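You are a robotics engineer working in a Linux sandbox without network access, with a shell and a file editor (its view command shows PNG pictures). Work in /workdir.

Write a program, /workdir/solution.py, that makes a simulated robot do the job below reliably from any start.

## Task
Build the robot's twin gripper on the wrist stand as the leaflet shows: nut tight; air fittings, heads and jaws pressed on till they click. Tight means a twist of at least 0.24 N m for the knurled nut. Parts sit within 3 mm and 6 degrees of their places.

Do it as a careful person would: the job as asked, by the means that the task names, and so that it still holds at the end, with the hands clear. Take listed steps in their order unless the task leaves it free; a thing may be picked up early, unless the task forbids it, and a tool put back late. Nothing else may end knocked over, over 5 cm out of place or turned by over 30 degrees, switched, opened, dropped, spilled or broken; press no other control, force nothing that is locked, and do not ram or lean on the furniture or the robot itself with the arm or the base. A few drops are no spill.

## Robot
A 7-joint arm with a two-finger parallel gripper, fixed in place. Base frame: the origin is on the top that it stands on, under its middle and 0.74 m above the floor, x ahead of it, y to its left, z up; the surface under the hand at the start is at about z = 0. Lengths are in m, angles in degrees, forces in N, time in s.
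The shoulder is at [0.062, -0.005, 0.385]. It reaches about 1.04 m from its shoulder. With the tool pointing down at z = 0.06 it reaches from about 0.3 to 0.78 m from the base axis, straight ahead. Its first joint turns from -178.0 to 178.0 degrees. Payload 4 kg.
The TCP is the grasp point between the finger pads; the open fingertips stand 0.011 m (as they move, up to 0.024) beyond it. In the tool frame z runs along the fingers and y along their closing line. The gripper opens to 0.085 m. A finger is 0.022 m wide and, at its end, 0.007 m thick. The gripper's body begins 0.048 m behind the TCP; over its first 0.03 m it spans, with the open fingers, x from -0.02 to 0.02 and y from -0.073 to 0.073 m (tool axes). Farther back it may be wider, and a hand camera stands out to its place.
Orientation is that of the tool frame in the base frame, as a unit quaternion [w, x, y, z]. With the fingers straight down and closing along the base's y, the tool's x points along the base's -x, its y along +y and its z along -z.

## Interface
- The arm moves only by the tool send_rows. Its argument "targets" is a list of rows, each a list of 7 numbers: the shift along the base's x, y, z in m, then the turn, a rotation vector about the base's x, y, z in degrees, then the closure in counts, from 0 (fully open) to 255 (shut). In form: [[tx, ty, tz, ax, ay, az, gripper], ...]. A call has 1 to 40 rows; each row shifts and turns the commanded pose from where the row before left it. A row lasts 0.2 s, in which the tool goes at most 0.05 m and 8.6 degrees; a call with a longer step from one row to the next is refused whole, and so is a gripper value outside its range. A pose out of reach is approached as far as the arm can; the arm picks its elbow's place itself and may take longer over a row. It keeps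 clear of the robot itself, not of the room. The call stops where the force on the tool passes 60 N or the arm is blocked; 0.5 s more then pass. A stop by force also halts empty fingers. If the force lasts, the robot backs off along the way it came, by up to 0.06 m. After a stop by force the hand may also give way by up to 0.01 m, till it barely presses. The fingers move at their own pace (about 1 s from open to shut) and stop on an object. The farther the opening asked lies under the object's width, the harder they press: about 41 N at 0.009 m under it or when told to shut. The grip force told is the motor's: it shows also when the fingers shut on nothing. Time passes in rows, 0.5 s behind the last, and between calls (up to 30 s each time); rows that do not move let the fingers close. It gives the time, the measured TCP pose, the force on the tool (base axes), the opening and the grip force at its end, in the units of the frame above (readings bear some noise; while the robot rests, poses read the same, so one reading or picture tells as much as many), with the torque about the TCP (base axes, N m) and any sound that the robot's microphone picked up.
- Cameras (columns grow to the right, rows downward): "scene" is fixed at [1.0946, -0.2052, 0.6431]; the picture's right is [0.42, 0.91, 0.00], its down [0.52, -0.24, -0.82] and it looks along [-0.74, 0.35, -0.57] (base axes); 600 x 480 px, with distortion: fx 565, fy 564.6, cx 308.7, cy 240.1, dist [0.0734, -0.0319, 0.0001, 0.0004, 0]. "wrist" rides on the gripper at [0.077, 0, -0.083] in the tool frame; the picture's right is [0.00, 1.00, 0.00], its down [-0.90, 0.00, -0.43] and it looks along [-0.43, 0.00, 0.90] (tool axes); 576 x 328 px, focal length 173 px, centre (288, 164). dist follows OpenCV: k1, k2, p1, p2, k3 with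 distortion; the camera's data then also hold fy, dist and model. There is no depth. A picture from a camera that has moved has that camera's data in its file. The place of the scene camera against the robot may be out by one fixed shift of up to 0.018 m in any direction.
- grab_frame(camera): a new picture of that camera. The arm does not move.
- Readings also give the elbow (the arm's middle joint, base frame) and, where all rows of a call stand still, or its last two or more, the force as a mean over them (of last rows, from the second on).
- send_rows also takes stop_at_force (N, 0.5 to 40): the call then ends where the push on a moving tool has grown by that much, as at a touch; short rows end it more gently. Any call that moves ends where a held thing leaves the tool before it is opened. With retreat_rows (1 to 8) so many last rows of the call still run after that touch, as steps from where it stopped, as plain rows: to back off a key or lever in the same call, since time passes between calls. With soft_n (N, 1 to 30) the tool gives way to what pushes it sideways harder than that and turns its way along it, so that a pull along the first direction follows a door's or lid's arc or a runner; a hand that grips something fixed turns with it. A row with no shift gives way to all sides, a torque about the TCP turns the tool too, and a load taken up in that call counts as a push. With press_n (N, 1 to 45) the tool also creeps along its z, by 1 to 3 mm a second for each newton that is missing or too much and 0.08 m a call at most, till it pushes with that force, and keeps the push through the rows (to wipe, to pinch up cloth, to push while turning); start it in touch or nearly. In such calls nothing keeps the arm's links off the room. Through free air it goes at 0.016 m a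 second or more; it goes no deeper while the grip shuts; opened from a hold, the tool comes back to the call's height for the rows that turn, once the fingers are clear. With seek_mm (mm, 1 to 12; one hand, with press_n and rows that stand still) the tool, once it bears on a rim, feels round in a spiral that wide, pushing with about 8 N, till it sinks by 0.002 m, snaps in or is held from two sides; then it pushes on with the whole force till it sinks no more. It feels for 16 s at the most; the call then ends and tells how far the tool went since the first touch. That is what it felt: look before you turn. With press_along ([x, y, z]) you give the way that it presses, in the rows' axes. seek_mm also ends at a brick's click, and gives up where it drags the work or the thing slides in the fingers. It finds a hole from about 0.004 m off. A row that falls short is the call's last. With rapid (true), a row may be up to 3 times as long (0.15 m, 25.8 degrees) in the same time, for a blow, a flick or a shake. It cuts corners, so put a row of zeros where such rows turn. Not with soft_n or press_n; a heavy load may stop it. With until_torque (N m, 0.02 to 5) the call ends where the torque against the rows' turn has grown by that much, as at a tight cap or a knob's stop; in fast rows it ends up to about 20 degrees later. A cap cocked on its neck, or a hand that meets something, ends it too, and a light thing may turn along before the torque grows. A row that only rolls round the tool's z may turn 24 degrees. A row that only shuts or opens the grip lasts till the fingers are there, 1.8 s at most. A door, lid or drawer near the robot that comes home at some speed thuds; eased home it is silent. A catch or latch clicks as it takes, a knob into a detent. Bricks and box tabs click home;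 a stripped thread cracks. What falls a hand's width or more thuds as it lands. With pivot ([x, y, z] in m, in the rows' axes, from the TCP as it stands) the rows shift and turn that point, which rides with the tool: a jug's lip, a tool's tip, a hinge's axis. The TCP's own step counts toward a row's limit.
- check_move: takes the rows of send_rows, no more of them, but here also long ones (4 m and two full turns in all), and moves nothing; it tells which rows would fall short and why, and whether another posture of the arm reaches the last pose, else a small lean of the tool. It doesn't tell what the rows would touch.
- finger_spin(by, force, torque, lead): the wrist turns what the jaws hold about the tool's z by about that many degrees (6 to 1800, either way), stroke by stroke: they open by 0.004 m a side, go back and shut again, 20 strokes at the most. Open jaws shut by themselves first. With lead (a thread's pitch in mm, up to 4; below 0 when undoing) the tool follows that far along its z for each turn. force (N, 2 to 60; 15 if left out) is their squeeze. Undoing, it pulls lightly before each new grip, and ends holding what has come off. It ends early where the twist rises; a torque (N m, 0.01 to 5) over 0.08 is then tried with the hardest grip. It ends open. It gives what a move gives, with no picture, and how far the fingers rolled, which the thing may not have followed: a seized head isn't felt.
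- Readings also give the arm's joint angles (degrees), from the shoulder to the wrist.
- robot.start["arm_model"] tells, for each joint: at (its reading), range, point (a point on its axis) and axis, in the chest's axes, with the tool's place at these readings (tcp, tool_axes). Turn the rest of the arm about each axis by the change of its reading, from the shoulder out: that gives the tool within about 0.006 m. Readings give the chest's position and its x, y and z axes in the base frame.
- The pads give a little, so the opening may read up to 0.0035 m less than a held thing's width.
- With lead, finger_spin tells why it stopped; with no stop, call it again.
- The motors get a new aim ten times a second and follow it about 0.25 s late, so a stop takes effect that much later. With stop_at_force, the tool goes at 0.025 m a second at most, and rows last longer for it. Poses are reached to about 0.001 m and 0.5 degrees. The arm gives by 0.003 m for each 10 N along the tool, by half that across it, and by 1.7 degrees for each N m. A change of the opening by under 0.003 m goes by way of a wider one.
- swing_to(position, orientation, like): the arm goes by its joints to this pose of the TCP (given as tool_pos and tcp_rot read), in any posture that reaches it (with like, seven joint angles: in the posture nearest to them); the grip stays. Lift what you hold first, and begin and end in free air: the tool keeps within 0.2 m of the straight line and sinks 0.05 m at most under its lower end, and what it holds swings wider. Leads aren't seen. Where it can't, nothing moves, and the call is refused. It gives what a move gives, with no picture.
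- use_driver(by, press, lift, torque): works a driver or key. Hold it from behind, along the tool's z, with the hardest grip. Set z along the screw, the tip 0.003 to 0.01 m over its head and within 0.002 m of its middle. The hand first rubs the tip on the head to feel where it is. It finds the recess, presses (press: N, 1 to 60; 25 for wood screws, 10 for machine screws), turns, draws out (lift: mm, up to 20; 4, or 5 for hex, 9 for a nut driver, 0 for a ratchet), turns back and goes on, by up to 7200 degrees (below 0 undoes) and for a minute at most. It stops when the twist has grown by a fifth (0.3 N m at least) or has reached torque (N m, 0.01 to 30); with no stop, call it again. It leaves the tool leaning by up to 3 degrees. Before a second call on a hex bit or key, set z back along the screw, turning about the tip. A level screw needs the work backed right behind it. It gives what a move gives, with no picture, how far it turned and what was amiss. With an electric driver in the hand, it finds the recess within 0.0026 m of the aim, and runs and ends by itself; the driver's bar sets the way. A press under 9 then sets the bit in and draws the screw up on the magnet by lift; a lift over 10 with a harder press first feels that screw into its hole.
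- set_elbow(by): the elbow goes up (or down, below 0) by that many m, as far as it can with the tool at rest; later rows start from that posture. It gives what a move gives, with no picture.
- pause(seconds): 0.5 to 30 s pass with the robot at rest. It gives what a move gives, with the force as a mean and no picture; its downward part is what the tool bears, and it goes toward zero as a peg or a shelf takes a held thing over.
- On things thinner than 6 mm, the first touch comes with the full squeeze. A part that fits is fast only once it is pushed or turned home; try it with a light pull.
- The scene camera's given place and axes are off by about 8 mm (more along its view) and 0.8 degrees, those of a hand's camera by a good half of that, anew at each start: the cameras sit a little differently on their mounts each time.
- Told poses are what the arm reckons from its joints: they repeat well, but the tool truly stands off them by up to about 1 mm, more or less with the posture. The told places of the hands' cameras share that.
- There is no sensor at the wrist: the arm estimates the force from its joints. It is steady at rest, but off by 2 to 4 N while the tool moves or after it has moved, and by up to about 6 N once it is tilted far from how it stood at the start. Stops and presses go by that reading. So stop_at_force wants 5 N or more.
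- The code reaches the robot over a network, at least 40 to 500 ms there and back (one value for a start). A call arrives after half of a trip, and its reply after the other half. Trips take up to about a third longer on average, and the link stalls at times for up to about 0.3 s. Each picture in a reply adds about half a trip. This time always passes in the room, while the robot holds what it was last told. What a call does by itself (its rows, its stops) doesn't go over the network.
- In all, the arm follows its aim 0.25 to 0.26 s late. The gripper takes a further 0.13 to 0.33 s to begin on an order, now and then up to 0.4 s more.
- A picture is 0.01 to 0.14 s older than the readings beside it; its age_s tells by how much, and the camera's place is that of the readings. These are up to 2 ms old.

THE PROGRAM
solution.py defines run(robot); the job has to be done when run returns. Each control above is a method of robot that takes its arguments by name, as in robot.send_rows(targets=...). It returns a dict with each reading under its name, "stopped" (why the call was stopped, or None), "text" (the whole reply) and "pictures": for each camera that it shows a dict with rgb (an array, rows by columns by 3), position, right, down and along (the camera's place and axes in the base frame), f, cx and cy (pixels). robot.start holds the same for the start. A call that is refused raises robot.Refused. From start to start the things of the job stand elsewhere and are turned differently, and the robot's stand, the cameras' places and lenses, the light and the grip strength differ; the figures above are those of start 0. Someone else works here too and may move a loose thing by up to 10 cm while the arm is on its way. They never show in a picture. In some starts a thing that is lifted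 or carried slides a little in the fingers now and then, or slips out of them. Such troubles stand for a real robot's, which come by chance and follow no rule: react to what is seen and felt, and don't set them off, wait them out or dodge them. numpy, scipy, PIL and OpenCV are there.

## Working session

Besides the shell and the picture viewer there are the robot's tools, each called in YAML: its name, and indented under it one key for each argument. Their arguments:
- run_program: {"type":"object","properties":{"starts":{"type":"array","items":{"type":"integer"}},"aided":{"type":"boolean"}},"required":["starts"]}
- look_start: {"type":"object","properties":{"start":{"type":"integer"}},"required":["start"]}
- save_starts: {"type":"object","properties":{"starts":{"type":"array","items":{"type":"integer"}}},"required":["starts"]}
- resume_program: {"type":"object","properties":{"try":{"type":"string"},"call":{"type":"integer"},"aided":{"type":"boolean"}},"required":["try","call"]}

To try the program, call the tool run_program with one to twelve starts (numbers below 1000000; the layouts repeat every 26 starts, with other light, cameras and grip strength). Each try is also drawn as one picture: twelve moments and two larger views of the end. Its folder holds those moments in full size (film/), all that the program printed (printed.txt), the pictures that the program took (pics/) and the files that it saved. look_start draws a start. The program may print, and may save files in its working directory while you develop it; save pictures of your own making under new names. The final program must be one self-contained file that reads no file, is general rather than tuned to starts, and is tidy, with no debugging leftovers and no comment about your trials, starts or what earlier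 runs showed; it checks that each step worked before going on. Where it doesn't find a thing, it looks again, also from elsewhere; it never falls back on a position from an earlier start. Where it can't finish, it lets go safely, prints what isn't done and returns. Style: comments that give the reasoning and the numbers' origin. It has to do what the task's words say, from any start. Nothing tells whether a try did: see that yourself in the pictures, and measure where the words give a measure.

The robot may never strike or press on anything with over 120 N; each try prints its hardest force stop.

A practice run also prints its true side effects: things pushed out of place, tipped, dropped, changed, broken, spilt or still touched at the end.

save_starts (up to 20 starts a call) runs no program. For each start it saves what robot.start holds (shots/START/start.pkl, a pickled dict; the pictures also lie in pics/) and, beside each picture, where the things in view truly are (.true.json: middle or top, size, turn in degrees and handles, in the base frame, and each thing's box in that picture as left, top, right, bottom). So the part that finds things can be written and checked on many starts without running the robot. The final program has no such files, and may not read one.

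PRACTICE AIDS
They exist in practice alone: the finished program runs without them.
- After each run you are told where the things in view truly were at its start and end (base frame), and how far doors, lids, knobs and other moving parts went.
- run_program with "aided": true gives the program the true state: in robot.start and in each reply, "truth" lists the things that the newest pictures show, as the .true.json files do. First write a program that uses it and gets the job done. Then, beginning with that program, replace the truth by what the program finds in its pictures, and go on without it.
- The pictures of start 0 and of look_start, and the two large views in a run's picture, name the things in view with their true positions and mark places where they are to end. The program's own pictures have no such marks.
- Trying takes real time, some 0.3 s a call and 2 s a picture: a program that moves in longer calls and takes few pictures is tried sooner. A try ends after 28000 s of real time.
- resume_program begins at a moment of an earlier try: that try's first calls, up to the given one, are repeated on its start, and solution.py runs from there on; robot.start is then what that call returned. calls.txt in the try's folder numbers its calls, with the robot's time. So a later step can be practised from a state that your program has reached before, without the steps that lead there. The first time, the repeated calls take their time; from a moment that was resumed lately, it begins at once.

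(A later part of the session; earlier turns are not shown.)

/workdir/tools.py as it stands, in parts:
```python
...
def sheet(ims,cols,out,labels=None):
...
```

View /workdir/v/a.png

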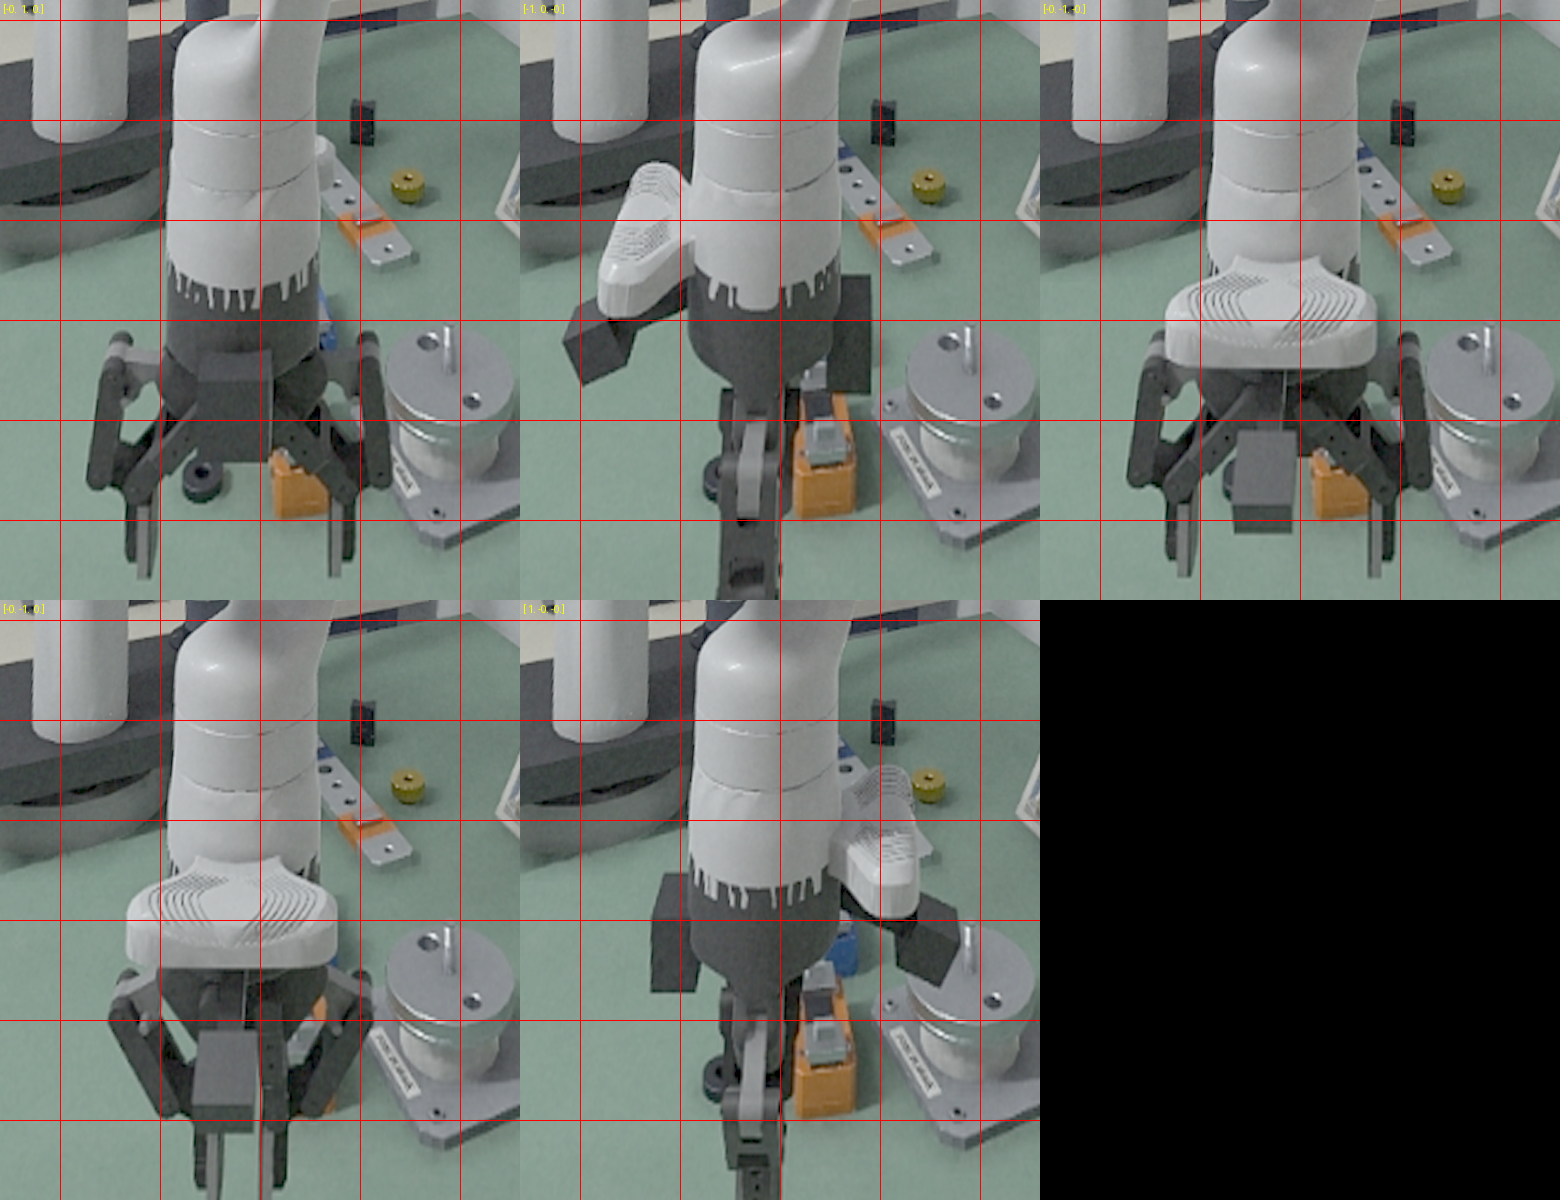

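View /workdir/v/b.png

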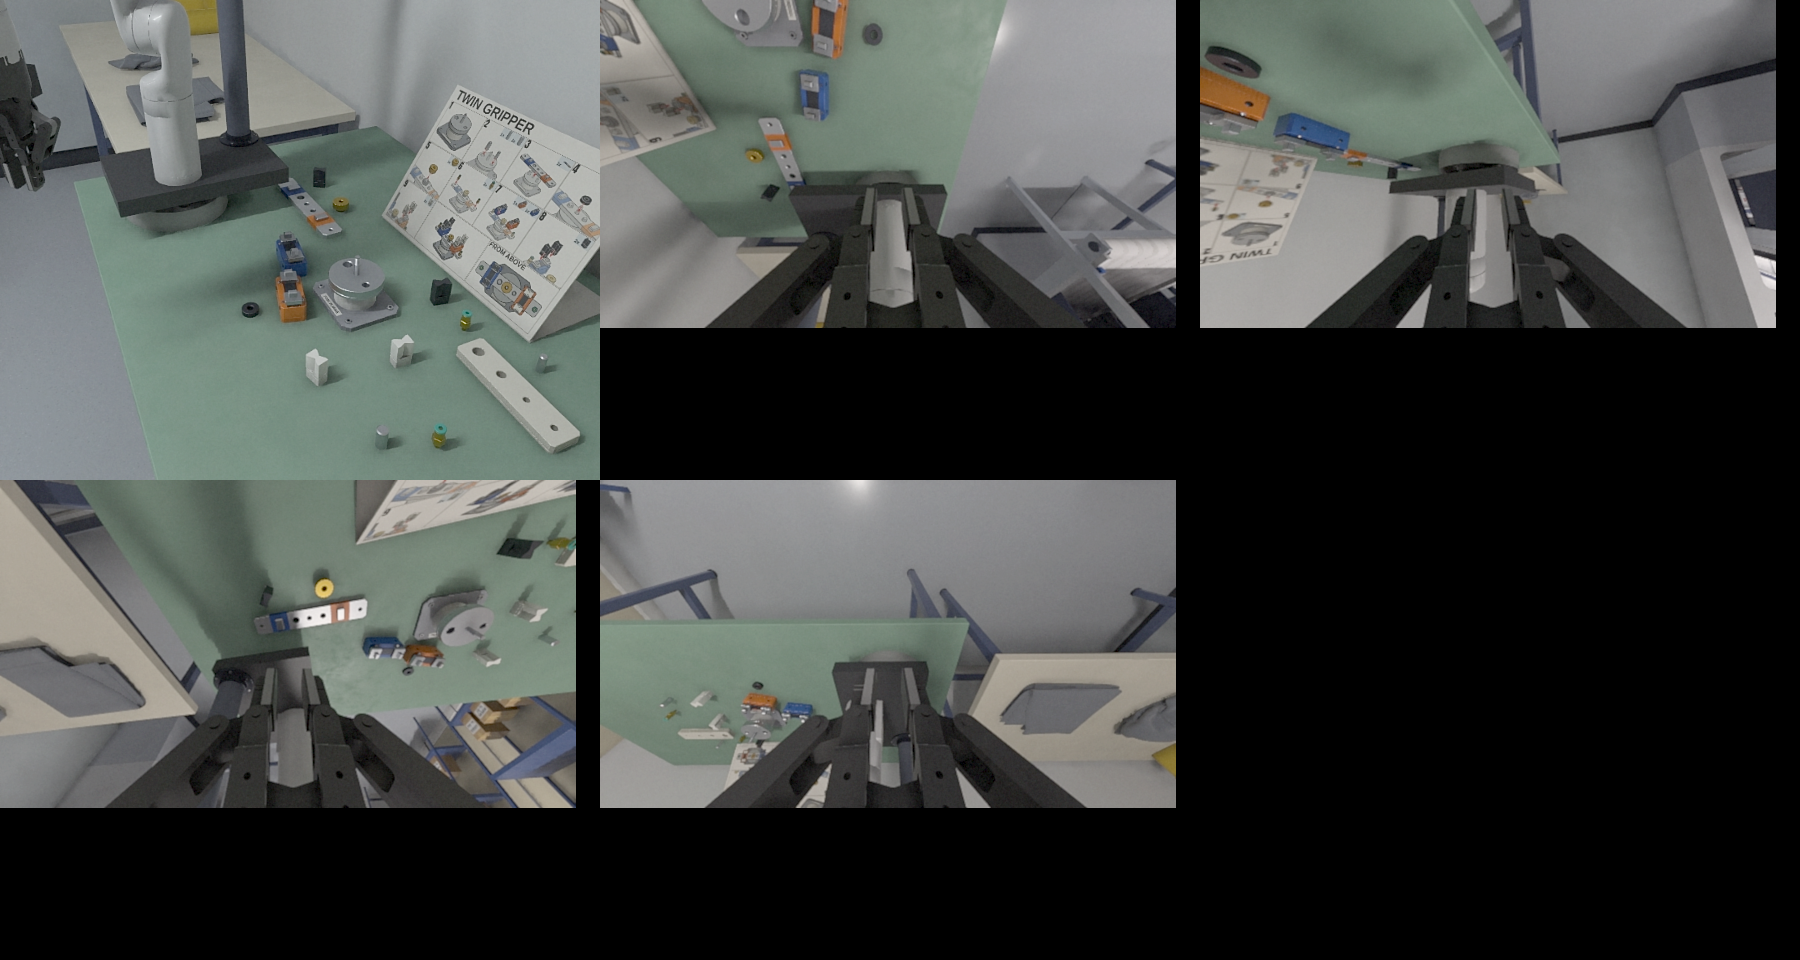

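```bash
cd /workdir; ls -la; cat src/xlib.py; cat src/x1.py | head -120
```

```text
total 64
drwxr-xr-x  8 agent agent 4096 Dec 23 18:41 .
drwxr-xr-x 22 root  root  4096 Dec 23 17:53 ..
-rw-r--r--  1 agent agent 5245 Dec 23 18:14 fitlib.py
-rw-r--r--  1 agent agent 1675 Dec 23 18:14 m1.py
-rw-r--r--  1 agent agent 2740 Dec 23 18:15 m2.py
-rw-r--r--  1 agent agent 1204 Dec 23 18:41 m3.py
drwxr-xr-x  2 agent agent 4096 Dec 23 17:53 pics
drwxr-xr-x 11 agent agent 4096 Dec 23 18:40 runs
drwxr-xr-x 42 agent agent 4096 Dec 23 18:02 shots
-rw-r--r--  1 agent agent 2971 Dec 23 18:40 solution.py
drwxr-xr-x  2 agent agent 4096 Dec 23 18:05 src
drwxr-xr-x  3 agent agent 4096 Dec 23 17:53 start0
-rw-r--r--  1 agent agent 1014 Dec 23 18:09 tools.py
drwxr-xr-x  2 agent agent 4096 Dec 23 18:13 v
import numpy as np, pickle
from scipy.spatial.transform import Rotation as Rot
def qR(q): return Rot.from_quat([q[1],q[2],q[3],q[0]]).as_matrix()
def Rq(R):
    q=Rot.from_matrix(R).as_quat(); return [float(q[3]),float(q[0]),float(q[1]),float(q[2])]
def Rz(a):
    a=np.radians(a); return np.array([[np.cos(a),-np.sin(a),0],[np.sin(a),np.cos(a),0],[0,0,1]])
def Ry(a):
    a=np.radians(a); return np.array([[np.cos(a),0,np.sin(a)],[0,1,0],[-np.sin(a),0,np.cos(a)]])
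def down(yaw,tilt=0):
    # yaw: direction of the tool's x (camera side) in base; tilt>0 leans the hand towards the camera side
    return Rz(yaw)@Ry(tilt)@np.diag([1.,-1,-1])
class A:
    def __init__(s,robot):
        s.r=robot; s.upd(robot.start); s.g=0; s.log=[]
        w=robot.start['pictures'].get('wrist') if 'pictures' in robot.start else None
        if w is None: w=robot.grab_frame(camera='wrist')['pictures']['wrist']
        s.cp=s.R.T@(w['position']-s.p); s.cR=s.R.T@np.array([w['right'],w['down'],w['along']]).T
        s.cmdp=s.p.copy(); s.cmdR=s.R.copy()
    def upd(s,d):
        s.p=np.array(d['tool_pos']); s.R=qR(d['tcp_rot']); s.d=d; return d
    def rows(s,p,R,step=0.04,astep=8):
        dp=np.array(p)-s.p; rv=Rot.from_matrix(R@s.R.T).as_rotvec(degrees=True)
        n=int(max(1,np.ceil(np.linalg.norm(dp)/step),np.ceil(np.linalg.norm(rv)/astep)))
        return [[*map(float,dp/n),*map(float,rv/n),s.g]]*n
    def go(s,p,R=None,step=0.04,astep=8,**k):
        if R is None: R=s.R
        rows=s.rows(p,R,step,astep)
        while rows:
            d=s.upd(s.r.send_rows(targets=rows[:40],**k)); rows=rows[40:]
            if d['stopped']: break
        return d
    def grip(s,g,n=1):
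        s.g=g; return s.upd(s.r.send_rows(targets=[[0,0,0,0,0,0,g]]*n))
    def swing(s,p,R,**k):
        return s.upd(s.r.swing_to(position=[float(x) for x in p],orientation=Rq(R),**k))
    def pic(s,tag,cam='wrist'):
        f=s.r.grab_frame(camera=cam); w=f['pictures'][cam]
        s.log.append(dict(tag=tag,cam=cam,pic=w,p=s.p,R=s.R,q=s.d.get('joint angles'),width=s.d['width'],truth=f.get('truth')))
        return w
    def save(s,n='log.pkl'): pickle.dump(s.log,open(n,'wb'))
def run(robot):
    a=A(robot)
    sc=robot.start['pictures']['scene']; c=sc['position']
    p=np.array([0.62,-0.03,0.17])
    a.go([0.6,-0.03,0.3])
    az=np.degrees(np.arctan2(sc['along'][1],sc['along'][0]))
    for dy,g in ((0,0),(90,0),(180,0),(180,200),(-90,200)):
        try:
            a.g=g; a.grip(g); a.swing(p,down(az+dy)); a.pic('hand','scene'); a.pic('grip'); print(a.d['joint angles'])
        except robot.Refused as e: print(e)
    a.swing([0.35,-0.25,0.3],down(-40)); a.pic('plate','scene')
    for p,y,t in [([0.3,0,0.3],0,10),([0.3,-0.2,0.15],-30,50),([0.42,0.05,0.13],10,60),([0.1,0.35,0.3],80,10),([0.0,-0.3,0.3],-90,10)]:
        try:
            a.go([*a.p[:2],0.32]); a.swing([*p[:2],0.32],down(y,t)); a.go(p); a.pic('plate')
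        except robot.Refused as e: print(e)
    a.save()
```

```bash
cd /workdir; cat fitlib.py; cat tools.py; cat m3.py | head -80; ls runs; ls shots/0 shots/0/pics; cat shots/0/pics/*.json | head -150
```

```text
"""Offline measuring of dimensions: parametric edge models fitted over many views."""
from tools import *
from scipy.spatial.transform import Rotation as Rot
from scipy.optimize import least_squares
from scipy.ndimage import map_coordinates
def circ(cx,cy,z,r,n=40):
    a=np.arange(n)*2*np.pi/n
    return np.c_[cx+r*np.cos(a),cy+r*np.sin(a),np.full(n,z)],np.c_[-np.sin(a),np.cos(a),np.zeros(n)]
def line(a,b,n=8):
    a=np.array(a,float);b=np.array(b,float);t=(np.arange(n)+.5)/n*0.9+0.05
    return a+t[:,None]*(b-a),np.tile((b-a)/np.linalg.norm(b-a),(n,1))
def poly(pts,z,n=8):
    return cat([line([*pts[i],z],[*pts[(i+1)%len(pts)],z],n if np.isscalar(n) else n[i%len(n)]) for i in range(len(pts))])
def cat(l): return np.vstack([x[0] for x in l]),np.vstack([x[1] for x in l])
def rect(cx,cy,a,b): return [(cx+a,cy-b),(cx+a,cy+b),(cx-a,cy+b),(cx-a,cy-b)]
def octa(a,b,c): return [(a,-b+c),(a,b-c),(a-c,b),(-a+c,b),(-a,b-c),(-a,-b+c),(-a+c,-b),(a-c,-b)]
def ngon(cx,cy,r,n=24): return [(cx+r*np.cos(t),cy+r*np.sin(t)) for t in np.arange(n)*2*np.pi/n]
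def prism(pts,z0,z1):
    p=np.array(pts);e=np.roll(p,-1,0)-p;n=np.c_[e[:,1],-e[:,0]];n/=np.linalg.norm(n,axis=1)[:,None]
    return np.vstack([np.c_[n,np.zeros(len(n)),(n*p).sum(1)],[0,0,1,z1],[0,0,-1,-z0]])
def hidden(P,c,solids,eps=0.0006):
    h=np.zeros(len(P),bool);D=c-P
    for s in solids:
        num=(s[:,3]-eps)[None]-P@s[:,:3].T;den=D@s[:,:3].T
        with np.errstate(all='ignore'): t=num/den
        lo=np.where(den<0,t,0).max(1).clip(0);hi=np.where(den>0,t,1).min(1).clip(None,1)
        h|=(lo<hi)&~((den==0)&(num<0)).any(1)
    return h
def Rz(a): return Rot.from_euler('z',a).as_matrix()
CP=np.array([0.077,0,-0.0842]);CR=Rot.from_euler('zxy',[90,0,-25.5],degrees=True).as_matrix()
def campose(l,m,mode):
    w=l['pic']
    if mode=='cam': R=np.array([w['right'],w['down'],w['along']]).T;c=w['position'];Rt=R@CR.T
    else: R=l['R']@CR;c=l['p']+l['R']@CP;Rt=l['R']
    return c+Rt@m[:3],R@Rot.from_rotvec(m[3:6]).as_matrix()
def pj(P,c,R,f=172.9,off=0.5):
    X=(P-c)@R;return np.c_[f*X[:,0]/X[:,2]+288-off,f*X[:,1]/X[:,2]+164-off]
def measure(img,uv,n,L):
    s=np.arange(-L-1,L+1.01,0.25);t=np.c_[-n[:,1],n[:,0]]
    prof=0
    for k in(-.7,0,.7):
        q=(uv+k*t)[:,None]+s[None,:,None]*n[:,None]
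        prof=prof+cv2.remap(img,q[...,0].astype('f4'),q[...,1].astype('f4'),cv2.INTER_CUBIC)/3
    g=np.linalg.norm(prof[:,4:]-prof[:,:-4],axis=2);s=s[2:-2]
    pk=(g[:,1:-1]>=g[:,2:])&(g[:,1:-1]>g[:,:-2])
    sc=np.where(pk,g[:,1:-1]*np.exp(-.5*(s[1:-1]/L*1.3)**2),0);i=sc.argmax(1)+1;r=np.arange(len(uv))
    a,b,c=g[r,i-1],g[r,i],g[r,i+1]
    return s[i]+.25*.5*(a-c)/np.minimum(a-2*b+c,-1e-6),np.where(sc.max(1)>0,b,0)
def fit(groups,par,free,mode='cam',Ls=(6,4,3,2,1.5,1.5),draw=None,half=100,scale=3):
    """groups: list of (views, model(par)->(P,T,solids), prefix for x,y,yaw)"""
    def geo(par):
        m=np.array([par[k] for k in('mx','my','mz','rx','ry','rz')]);out=[]
        for views,model,pre in groups:
            P,T,S=model(par);Ro=Rz(np.radians(par[pre+'yaw']));o=np.array([par[pre+'x'],par[pre+'y'],par.get(pre+'z',0)])
            for l in views:
                c,R=campose(l,m,mode)
                if pre=='tool': c,R=CP+m[:3],CR@Rot.from_rotvec(m[3:]).as_matrix()
                out.append((l,P,T,S,(c-o)@Ro,Ro.T@R))
        return out
    for L in Ls:
        obs=[]
        for l,P,T,S,c,R in geo(par):
            if 'img' not in l: l['img']=cv2.GaussianBlur(l['pic']['rgb'].astype('f4'),(0,0),0.5)
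            uv=pj(P,c,R,par['f'],par['off']);t=pj(P+T*1e-4,c,R,par['f'],par['off'])-uv;t/=np.linalg.norm(t,axis=1)[:,None];n=np.c_[-t[:,1],t[:,0]]
            ok=~hidden(P,c,S)&(uv[:,0]>4)&(uv[:,0]<571)&(uv[:,1]>4)&(uv[:,1]<(323 if l.get('full') else 195))
            d,g=measure(l['img'],uv,n,L);ok&=g>5
            obs.append((ok,uv[ok]+d[ok,None]*n[ok],n[ok],np.minimum(g[ok]/20,1)))
        sc=np.array([1 if (k.endswith('yaw') or k in('f','off')) else 1e-3 for k in free]);x0=np.array([par[k] for k in free])
        def res(x,split=False):
            p=dict(par);p.update(zip(free,x0+x*sc))
            r=[((pj(P[ok],c,R,p['f'],p['off'])-q)*n).sum(1)*w for (l,P,T,S,c,R),(ok,q,n,w) in zip(geo(p),obs)]
            return r if split else np.concatenate(r+[x*0.02])
        s=least_squares(res,np.zeros(len(free)),loss='cauchy',f_scale=max(L/6,.3),max_nfev=15)
        rr=res(s.x,True);par.update(zip(free,x0+s.x*sc))
    print(mode,'med',np.median(np.abs(np.concatenate(rr))).round(3),[round(float(np.median(np.abs(r))),2) for r in rr if len(r)])
    print({k:round(par[k]*(1 if (k.endswith('yaw') or k in('f','off')) else 1000),2) for k in free}.__repr__().replace('np.float64',''))
    if draw:
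        ims=[]
        for (l,P,T,S,c,R),(ok,q,n,w) in zip(geo(par),obs):
            uv=pj(P,c,R,par['f'],par['off']);vis=~hidden(P,c,S);mid=np.median(uv,0).astype(int)
            im=crop(l['pic']['rgb'],mid,half,scale,0.7);D=ImageDraw.Draw(im)
            for u in (uv[vis]-mid+half+.5)*scale: D.rectangle([u[0]-1,u[1]-1,u[0],u[1]],fill=(255,0,0))
            ims.append(im)
        sheet(ims[:draw[2]],draw[1],draw[0])
    return par
BASE=dict(mx=0,my=0,mz=0,rx=0,ry=0,rz=0,f=172.9,off=0.5)
MOUNT=['mx','my','mz','rx','ry','rz']
import numpy as np, pickle, cv2
from PIL import Image, ImageDraw
np.set_printoptions(precision=4,suppress=True,linewidth=200)
def proj(w,P):
    X=(np.atleast_2d(P)-w['position'])@np.array([w['right'],w['down'],w['along']]).T
    return np.c_[w['f']*X[:,0]/X[:,2]+w['cx'],w['f']*X[:,1]/X[:,2]+w['cy']]
def crop(rgb,uv,half,s,gain=None):
    im=Image.fromarray(rgb).crop((int(uv[0])-half,int(uv[1])-half,int(uv[0])+half,int(uv[1])+half)).resize((2*half*s,2*half*s),Image.BICUBIC)
    if gain: im=Image.fromarray(np.clip((np.asarray(im)/255.)**gain*255,0,255).astype(np.uint8))
    return im
def sheet(ims,cols,out,labels=None):
    ims=[Image.fromarray(i) if isinstance(i,np.ndarray) else i for i in ims]
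    w=max(i.width for i in ims);h=max(i.height for i in ims)
    W=Image.new('RGB',(w*cols,h*((len(ims)+cols-1)//cols)))
    for j,im in enumerate(ims):
        W.paste(im,(j%cols*w,j//cols*h))
        if labels: ImageDraw.Draw(W).text((j%cols*w+3,j//cols*h+2),str(labels[j]),fill=(255,255,0))
    W.save(out)
from tools import *
L=pickle.load(open('runs/010_start0/log.pkl','rb'))
def pjs(w,P):
    X=(np.atleast_2d(P)-w['position'])@np.array([w['right'],w['down'],w['along']]).T
    x=X[:,:2]/X[:,2:];r2=(x*x).sum(1,keepdims=True);x=x*(1+w['dist'][0]*r2+w['dist'][1]*r2*r2)
    return x*[w['f'],w['fy']]+[w['cx'],w['cy']]
ims=[]
for l in L:
    if l['tag']!='hand': continue
    w=l['pic'];h=np.cross(w['along'],[0,0,1]);h/=np.linalg.norm(h)
    # rectify on the vertical plane through the tool axis: 2.5 px per mm
    u,v=np.meshgrid(np.arange(-130,130,.5),np.arange(260,-40,-.5))
    P=l['p']+u[...,None]*h/1000+v[...,None]*np.array([0,0,1.])/1000
    uv=pjs(w,P.reshape(-1,3)).reshape(*u.shape,2).astype('f4')
    im=Image.fromarray(((cv2.remap(w['rgb'],uv[...,0],uv[...,1],cv2.INTER_CUBIC)/255.)**.5*255).astype('u1'));D=ImageDraw.Draw(im)
    for k in range(-100,101,50): D.line([(k+130)*2,0,(k+130)*2,600],fill=(255,0,0))
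    for k in range(0,251,50): D.line([0,(260-k)*2,520,(260-k)*2],fill=(255,0,0))
    D.text((3,3),str((l['R'].T@h).round(1)),fill=(255,255,0))
    ims.append(im)
sheet(ims,3,'v/a.png')
sheet([((l['pic']['rgb']/255.)**.6*255).astype('u1') for l in L if l['tag']=='plate'],3,'v/b.png')
002_start1
004_start3
005_start13
006_start13
007_start13
008_start39
008_start65
009_start13
010_start0
shots/0:
pics
start.pkl

shots/0/pics:
000_scene.json
000_scene.png
000_scene.true.json
000_wrist.json
000_wrist.png
000_wrist.true.json
{"position": [1.0946, -0.2052, 0.6431], "right": [0.4209, 0.9071, 0.0], "down": [0.5189, -0.2408, -0.8203], "along": [-0.744, 0.3453, -0.572], "f": 565.0, "cx": 308.7, "cy": 240.1, "fy": 564.6, "dist": [0.0734, -0.0319, 0.0001, 0.0004, 0], "model": "radial", "age_s": 0.093}{"time_s": 0.0, "things": [{"name": "thick dowel", "centre": [0.715, 0.086, 0.016], "size": [0.016, 0.016, 0.032], "yaw": 179.0, "tilt": 0, "foot_top_z": [0.0, 0.032], "box": [375, 425, 389, 450]}, {"name": "thin dowel", "centre": [0.703, 0.368, 0.016], "size": [0.012, 0.012, 0.032], "yaw": -119.0, "tilt": 0, "foot_top_z": [0.0, 0.032], "box": [535, 354, 549, 374]}, {"name": "carrier bar", "centre": [0.133, 0.252, 0.011], "size": [0.254, 0.044, 0.021], "yaw": 1.0, "tilt": 0, "foot_top_z": [0.0, 0.021], "box": [276, 178, 342, 239]}, {"name": "thick washer", "centre": [0.4, 0.022, 0.005], "size": [0.03, 0.03, 0.01], "yaw": -21.0, "tilt": 0, "foot_top_z": [0.0, 0.01], "box": [242, 302, 259, 318]}, {"name": "knurled nut", "centre": [0.169, 0.317, 0.011], "size": [0.036, 0.035, 0.022], "yaw": -33.0, "tilt": 0, "foot_top_z": [0.0, 0.022], "box": [332, 197, 349, 213]}, {"name": "air fitting", "centre": [0.586, 0.322, 0.019], "size": [0.018, 0.015, 0.037], "yaw": 140.0, "tilt": 0, "foot_top_z":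 [0.0, 0.037], "box": [460, 310, 472, 331]}, {"name": "air fitting", "centre": [0.747, 0.151, 0.019], "size": [0.018, 0.015, 0.037], "yaw": -22.0, "tilt": 0, "foot_top_z": [0.0, 0.037], "box": [431, 423, 447, 448]}, {"name": "blue gripper head", "centre": [0.306, 0.139, 0.028], "size": [0.042, 0.084, 0.055], "yaw": -101.0, "tilt": 0, "foot_top_z": [0.0, 0.055], "box": [276, 231, 307, 277]}, {"name": "black vee jaw", "centre": [0.511, 0.328, 0.022], "size": [0.028, 0.018, 0.044], "yaw": -102.0, "tilt": 0, "foot_top_z": [0.0, 0.044], "box": [429, 277, 452, 306]}, {"name": "black vee jaw", "centre": [0.052, 0.323, 0.022], "size": [0.028, 0.018, 0.044], "yaw": -125.0, "tilt": 0, "foot_top_z": [0.0, 0.044], "box": [313, 167, 326, 188]}, {"name": "orange gripper head", "centre": [0.413, 0.09, 0.028], "size": [0.042, 0.084, 0.055], "yaw": 74.0, "tilt": 0, "foot_top_z": [0.0, 0.055], "box": [276, 269, 306, 323]}, {"name": "white vee jaw", "centre": [0.578, 0.059, 0.022], "size": [0.028, 0.018, 0.044], "yaw": 15.0, "tilt": 0, "foot_top_z": [0.0, 0.044], "box": [305, 348, 328, 386]}, {"name": "white vee jaw", "centre": [0.603, 0.189, 0.022], "size": [0.028, 0.018, 0.044], "yaw": 89.0, "tilt": 0, "foot_top_z": [0.0, 0.044], "box": [390, 335, 414, 368]}]}{"position": [0.4616, -0.0633, 0.409], "right": [0.0007, 1.0, -0.0006], "down": [0.9029, -0.0003, 0.43], "along": [0.43, -0.0009, -0.9029], "f": 172.9, "cx": 288.0, "cy": 164.0, "age_s": 0.016}{"time_s": 0.0, "things": [{"name": "thick dowel", "centre": [0.715, 0.086, 0.016], "size": [0.016, 0.016, 0.032], "yaw": 179.0, "tilt": 0, "foot_top_z": [0.0, 0.032], "box": [338, 181, 348, 191]}, {"name": "thin dowel", "centre": [0.703, 0.368, 0.016], "size": [0.012, 0.012, 0.032], "yaw": -119.0, "tilt": 0, "foot_top_z": [0.0, 0.032], "box":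 [442, 177, 456, 186]}, {"name": "carrier bar", "centre": [0.133, 0.252, 0.011], "size": [0.254, 0.044, 0.021], "yaw": 1.0, "tilt": 0, "foot_top_z": [0.0, 0.021]}, {"name": "thick washer", "centre": [0.4, 0.022, 0.005], "size": [0.03, 0.03, 0.01], "yaw": -21.0, "tilt": 0, "foot_top_z": [0.0, 0.01], "box": [322, 37, 339, 56]}, {"name": "knurled nut", "centre": [0.169, 0.317, 0.011], "size": [0.036, 0.035, 0.022], "yaw": -33.0, "tilt": 0, "foot_top_z": [0.0, 0.022]}, {"name": "air fitting", "centre": [0.586, 0.322, 0.019], "size": [0.018, 0.015, 0.037], "yaw": 140.0, "tilt": 0, "foot_top_z": [0.0, 0.037], "box": [443, 135, 461, 145]}, {"name": "air fitting", "centre": [0.747, 0.151, 0.019], "size": [0.018, 0.015, 0.037], "yaw": -22.0, "tilt": 0, "foot_top_z": [0.0, 0.037], "box": [361, 191, 371, 202]}, {"name": "blue gripper head", "centre": [0.306, 0.139, 0.028], "size": [0.042, 0.084, 0.055], "yaw": -101.0, "tilt": 0, "foot_top_z": [0.0, 0.055], "box": [382, 0, 417, 15]}, {"name": "black vee jaw", "centre": [0.511, 0.328, 0.022], "size": [0.028, 0.018, 0.044], "yaw": -102.0, "tilt": 0, "foot_top_z": [0.0, 0.044], "box": [452, 100, 488, 114]}, {"name": "black vee jaw", "centre": [0.052, 0.323, 0.022], "size": [0.028, 0.018, 0.044], "yaw": -125.0, "tilt": 0, "foot_top_z": [0.0, 0.044]}, {"name": "orange gripper head", "centre": [0.413, 0.09, 0.028], "size": [0.042, 0.084, 0.055], "yaw": 74.0, "tilt": 0, "foot_top_z": [0.0, 0.055], "box": [346, 22, 391, 80]}, {"name": "white vee jaw", "centre": [0.578, 0.059, 0.022], "size": [0.028, 0.018, 0.044], "yaw": 15.0, "tilt": 0, "foot_top_z": [0.0, 0.044], "box": [333, 128, 348, 147]}, {"name": "white vee jaw", "centre": [0.603, 0.189, 0.022], "size": [0.028, 0.018, 0.044], "yaw": 89.0, "tilt": 0, "foot_top_z": [0.0, 0.044], "box":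 [382, 140, 406, 154]}]}
```

View /workdir/start0/pics/000_scene.png

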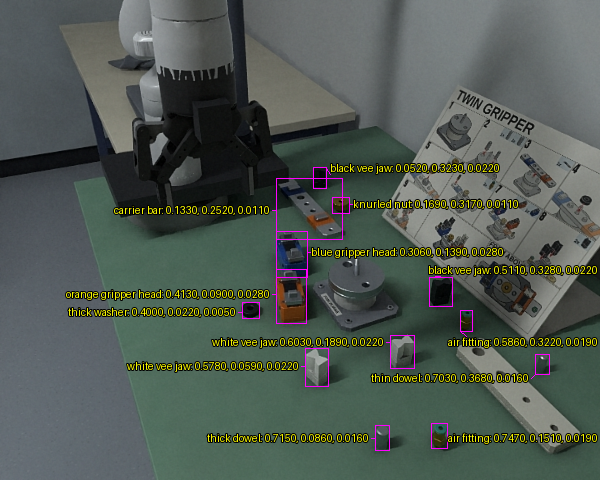

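```bash
cd /workdir; cat > /tmp/a.py <<'E'
import sys; sys.path.insert(0,'/workdir')
from tools import *
ims=[]
for s in range(0,12):
    d=pickle.load(open(f'shots/{s}/start.pkl','rb'))
    ims.append(d['pictures']['scene']['rgb'])
sheet(ims,3,'v/a.png',list(range(12)))
d=pickle.load(open('shots/0/start.pkl','rb'))
for k,v in d.items():
    if k!='pictures': print(k,':',str(v)[:1500])
E
python /tmp/a.py
```

```text
stopped : None
text : t: 0.0
tool_pos: [0.5395, -0.0636, 0.3246]
tcp_rot: [0.0, 0.0, 1.0, 0.0]
wrist_force: [0.0, 0.0, 0.0]
wrist_torque: [0.0, 0.0, 0.0]
width: 0.0851
finger_force: 0.1
joint angles: [23.5, 33.8, 51.5, 86.9, -27.2, 72.4, -148.5]
elbow: [0.2822, 0.0878, 0.7319]
chest position: [-0.0, -0.0, 0.3848]
chest axes: [[1.0, -0.0002, 0.0], [0.0002, 1.0, 0.0], [0.0, 0.0, 1.0]]
t : 0.0
tool_pos : [0.5395, -0.0636, 0.3246]
tcp_rot : [0.0, 0.0, 1.0, 0.0]
wrist_force : [0.0, 0.0, 0.0]
wrist_torque : [0.0, 0.0, 0.0]
width : 0.0851
finger_force : 0.1
joint angles : [23.5, 33.8, 51.5, 86.9, -27.2, 72.4, -148.5]
elbow : [0.2822, 0.0878, 0.7319]
chest position : [-0.0, -0.0, 0.3848]
chest axes : [[1.0, -0.0002, 0.0], [0.0002, 1.0, 0.0], [0.0, 0.0, 1.0]]
arm_model : {'at': [23.5, 33.81, 51.51, 86.93, -27.16, 72.42, -148.47], 'range': [[-175.0, 175.0], [-126.0, 126.0], [-175.0, 175.0], [2.0, 145.0], [-175.0, 175.0], [-117.0, 117.0], [-175.0, 175.0]], 'point': [[0.06, 0.0, -0.1283], [0.0621, -0.0049, 0.0], [0.172, 0.0359, 0.1748], [0.2816, 0.0879, 0.3469], [0.4532, -0.0109, 0.2813], [0.5394, -0.0636, 0.2493], [0.5395, -0.0635, 0.0819]], 'axis': [[0.0, 0.0, 1.0], [-0.3987, 0.9171, 0.0], [-0.5103, -0.2219, -0.8309], [0.3483, 0.8301, -0.4356], [-0.8125, 0.499, 0.3014], [0.5233, 0.8522, -0.0002], [-0.0005, 0.0006, 1.0]], 'slides': [False, False, False, False, False, False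, False], 'tcp': [0.5396, -0.0636, -0.0602], 'tool_axes': [[-1.0, 0.0004, -0.0005], [0.0004, 1.0, -0.0006], [0.0005, -0.0006, -1.0]]}
```

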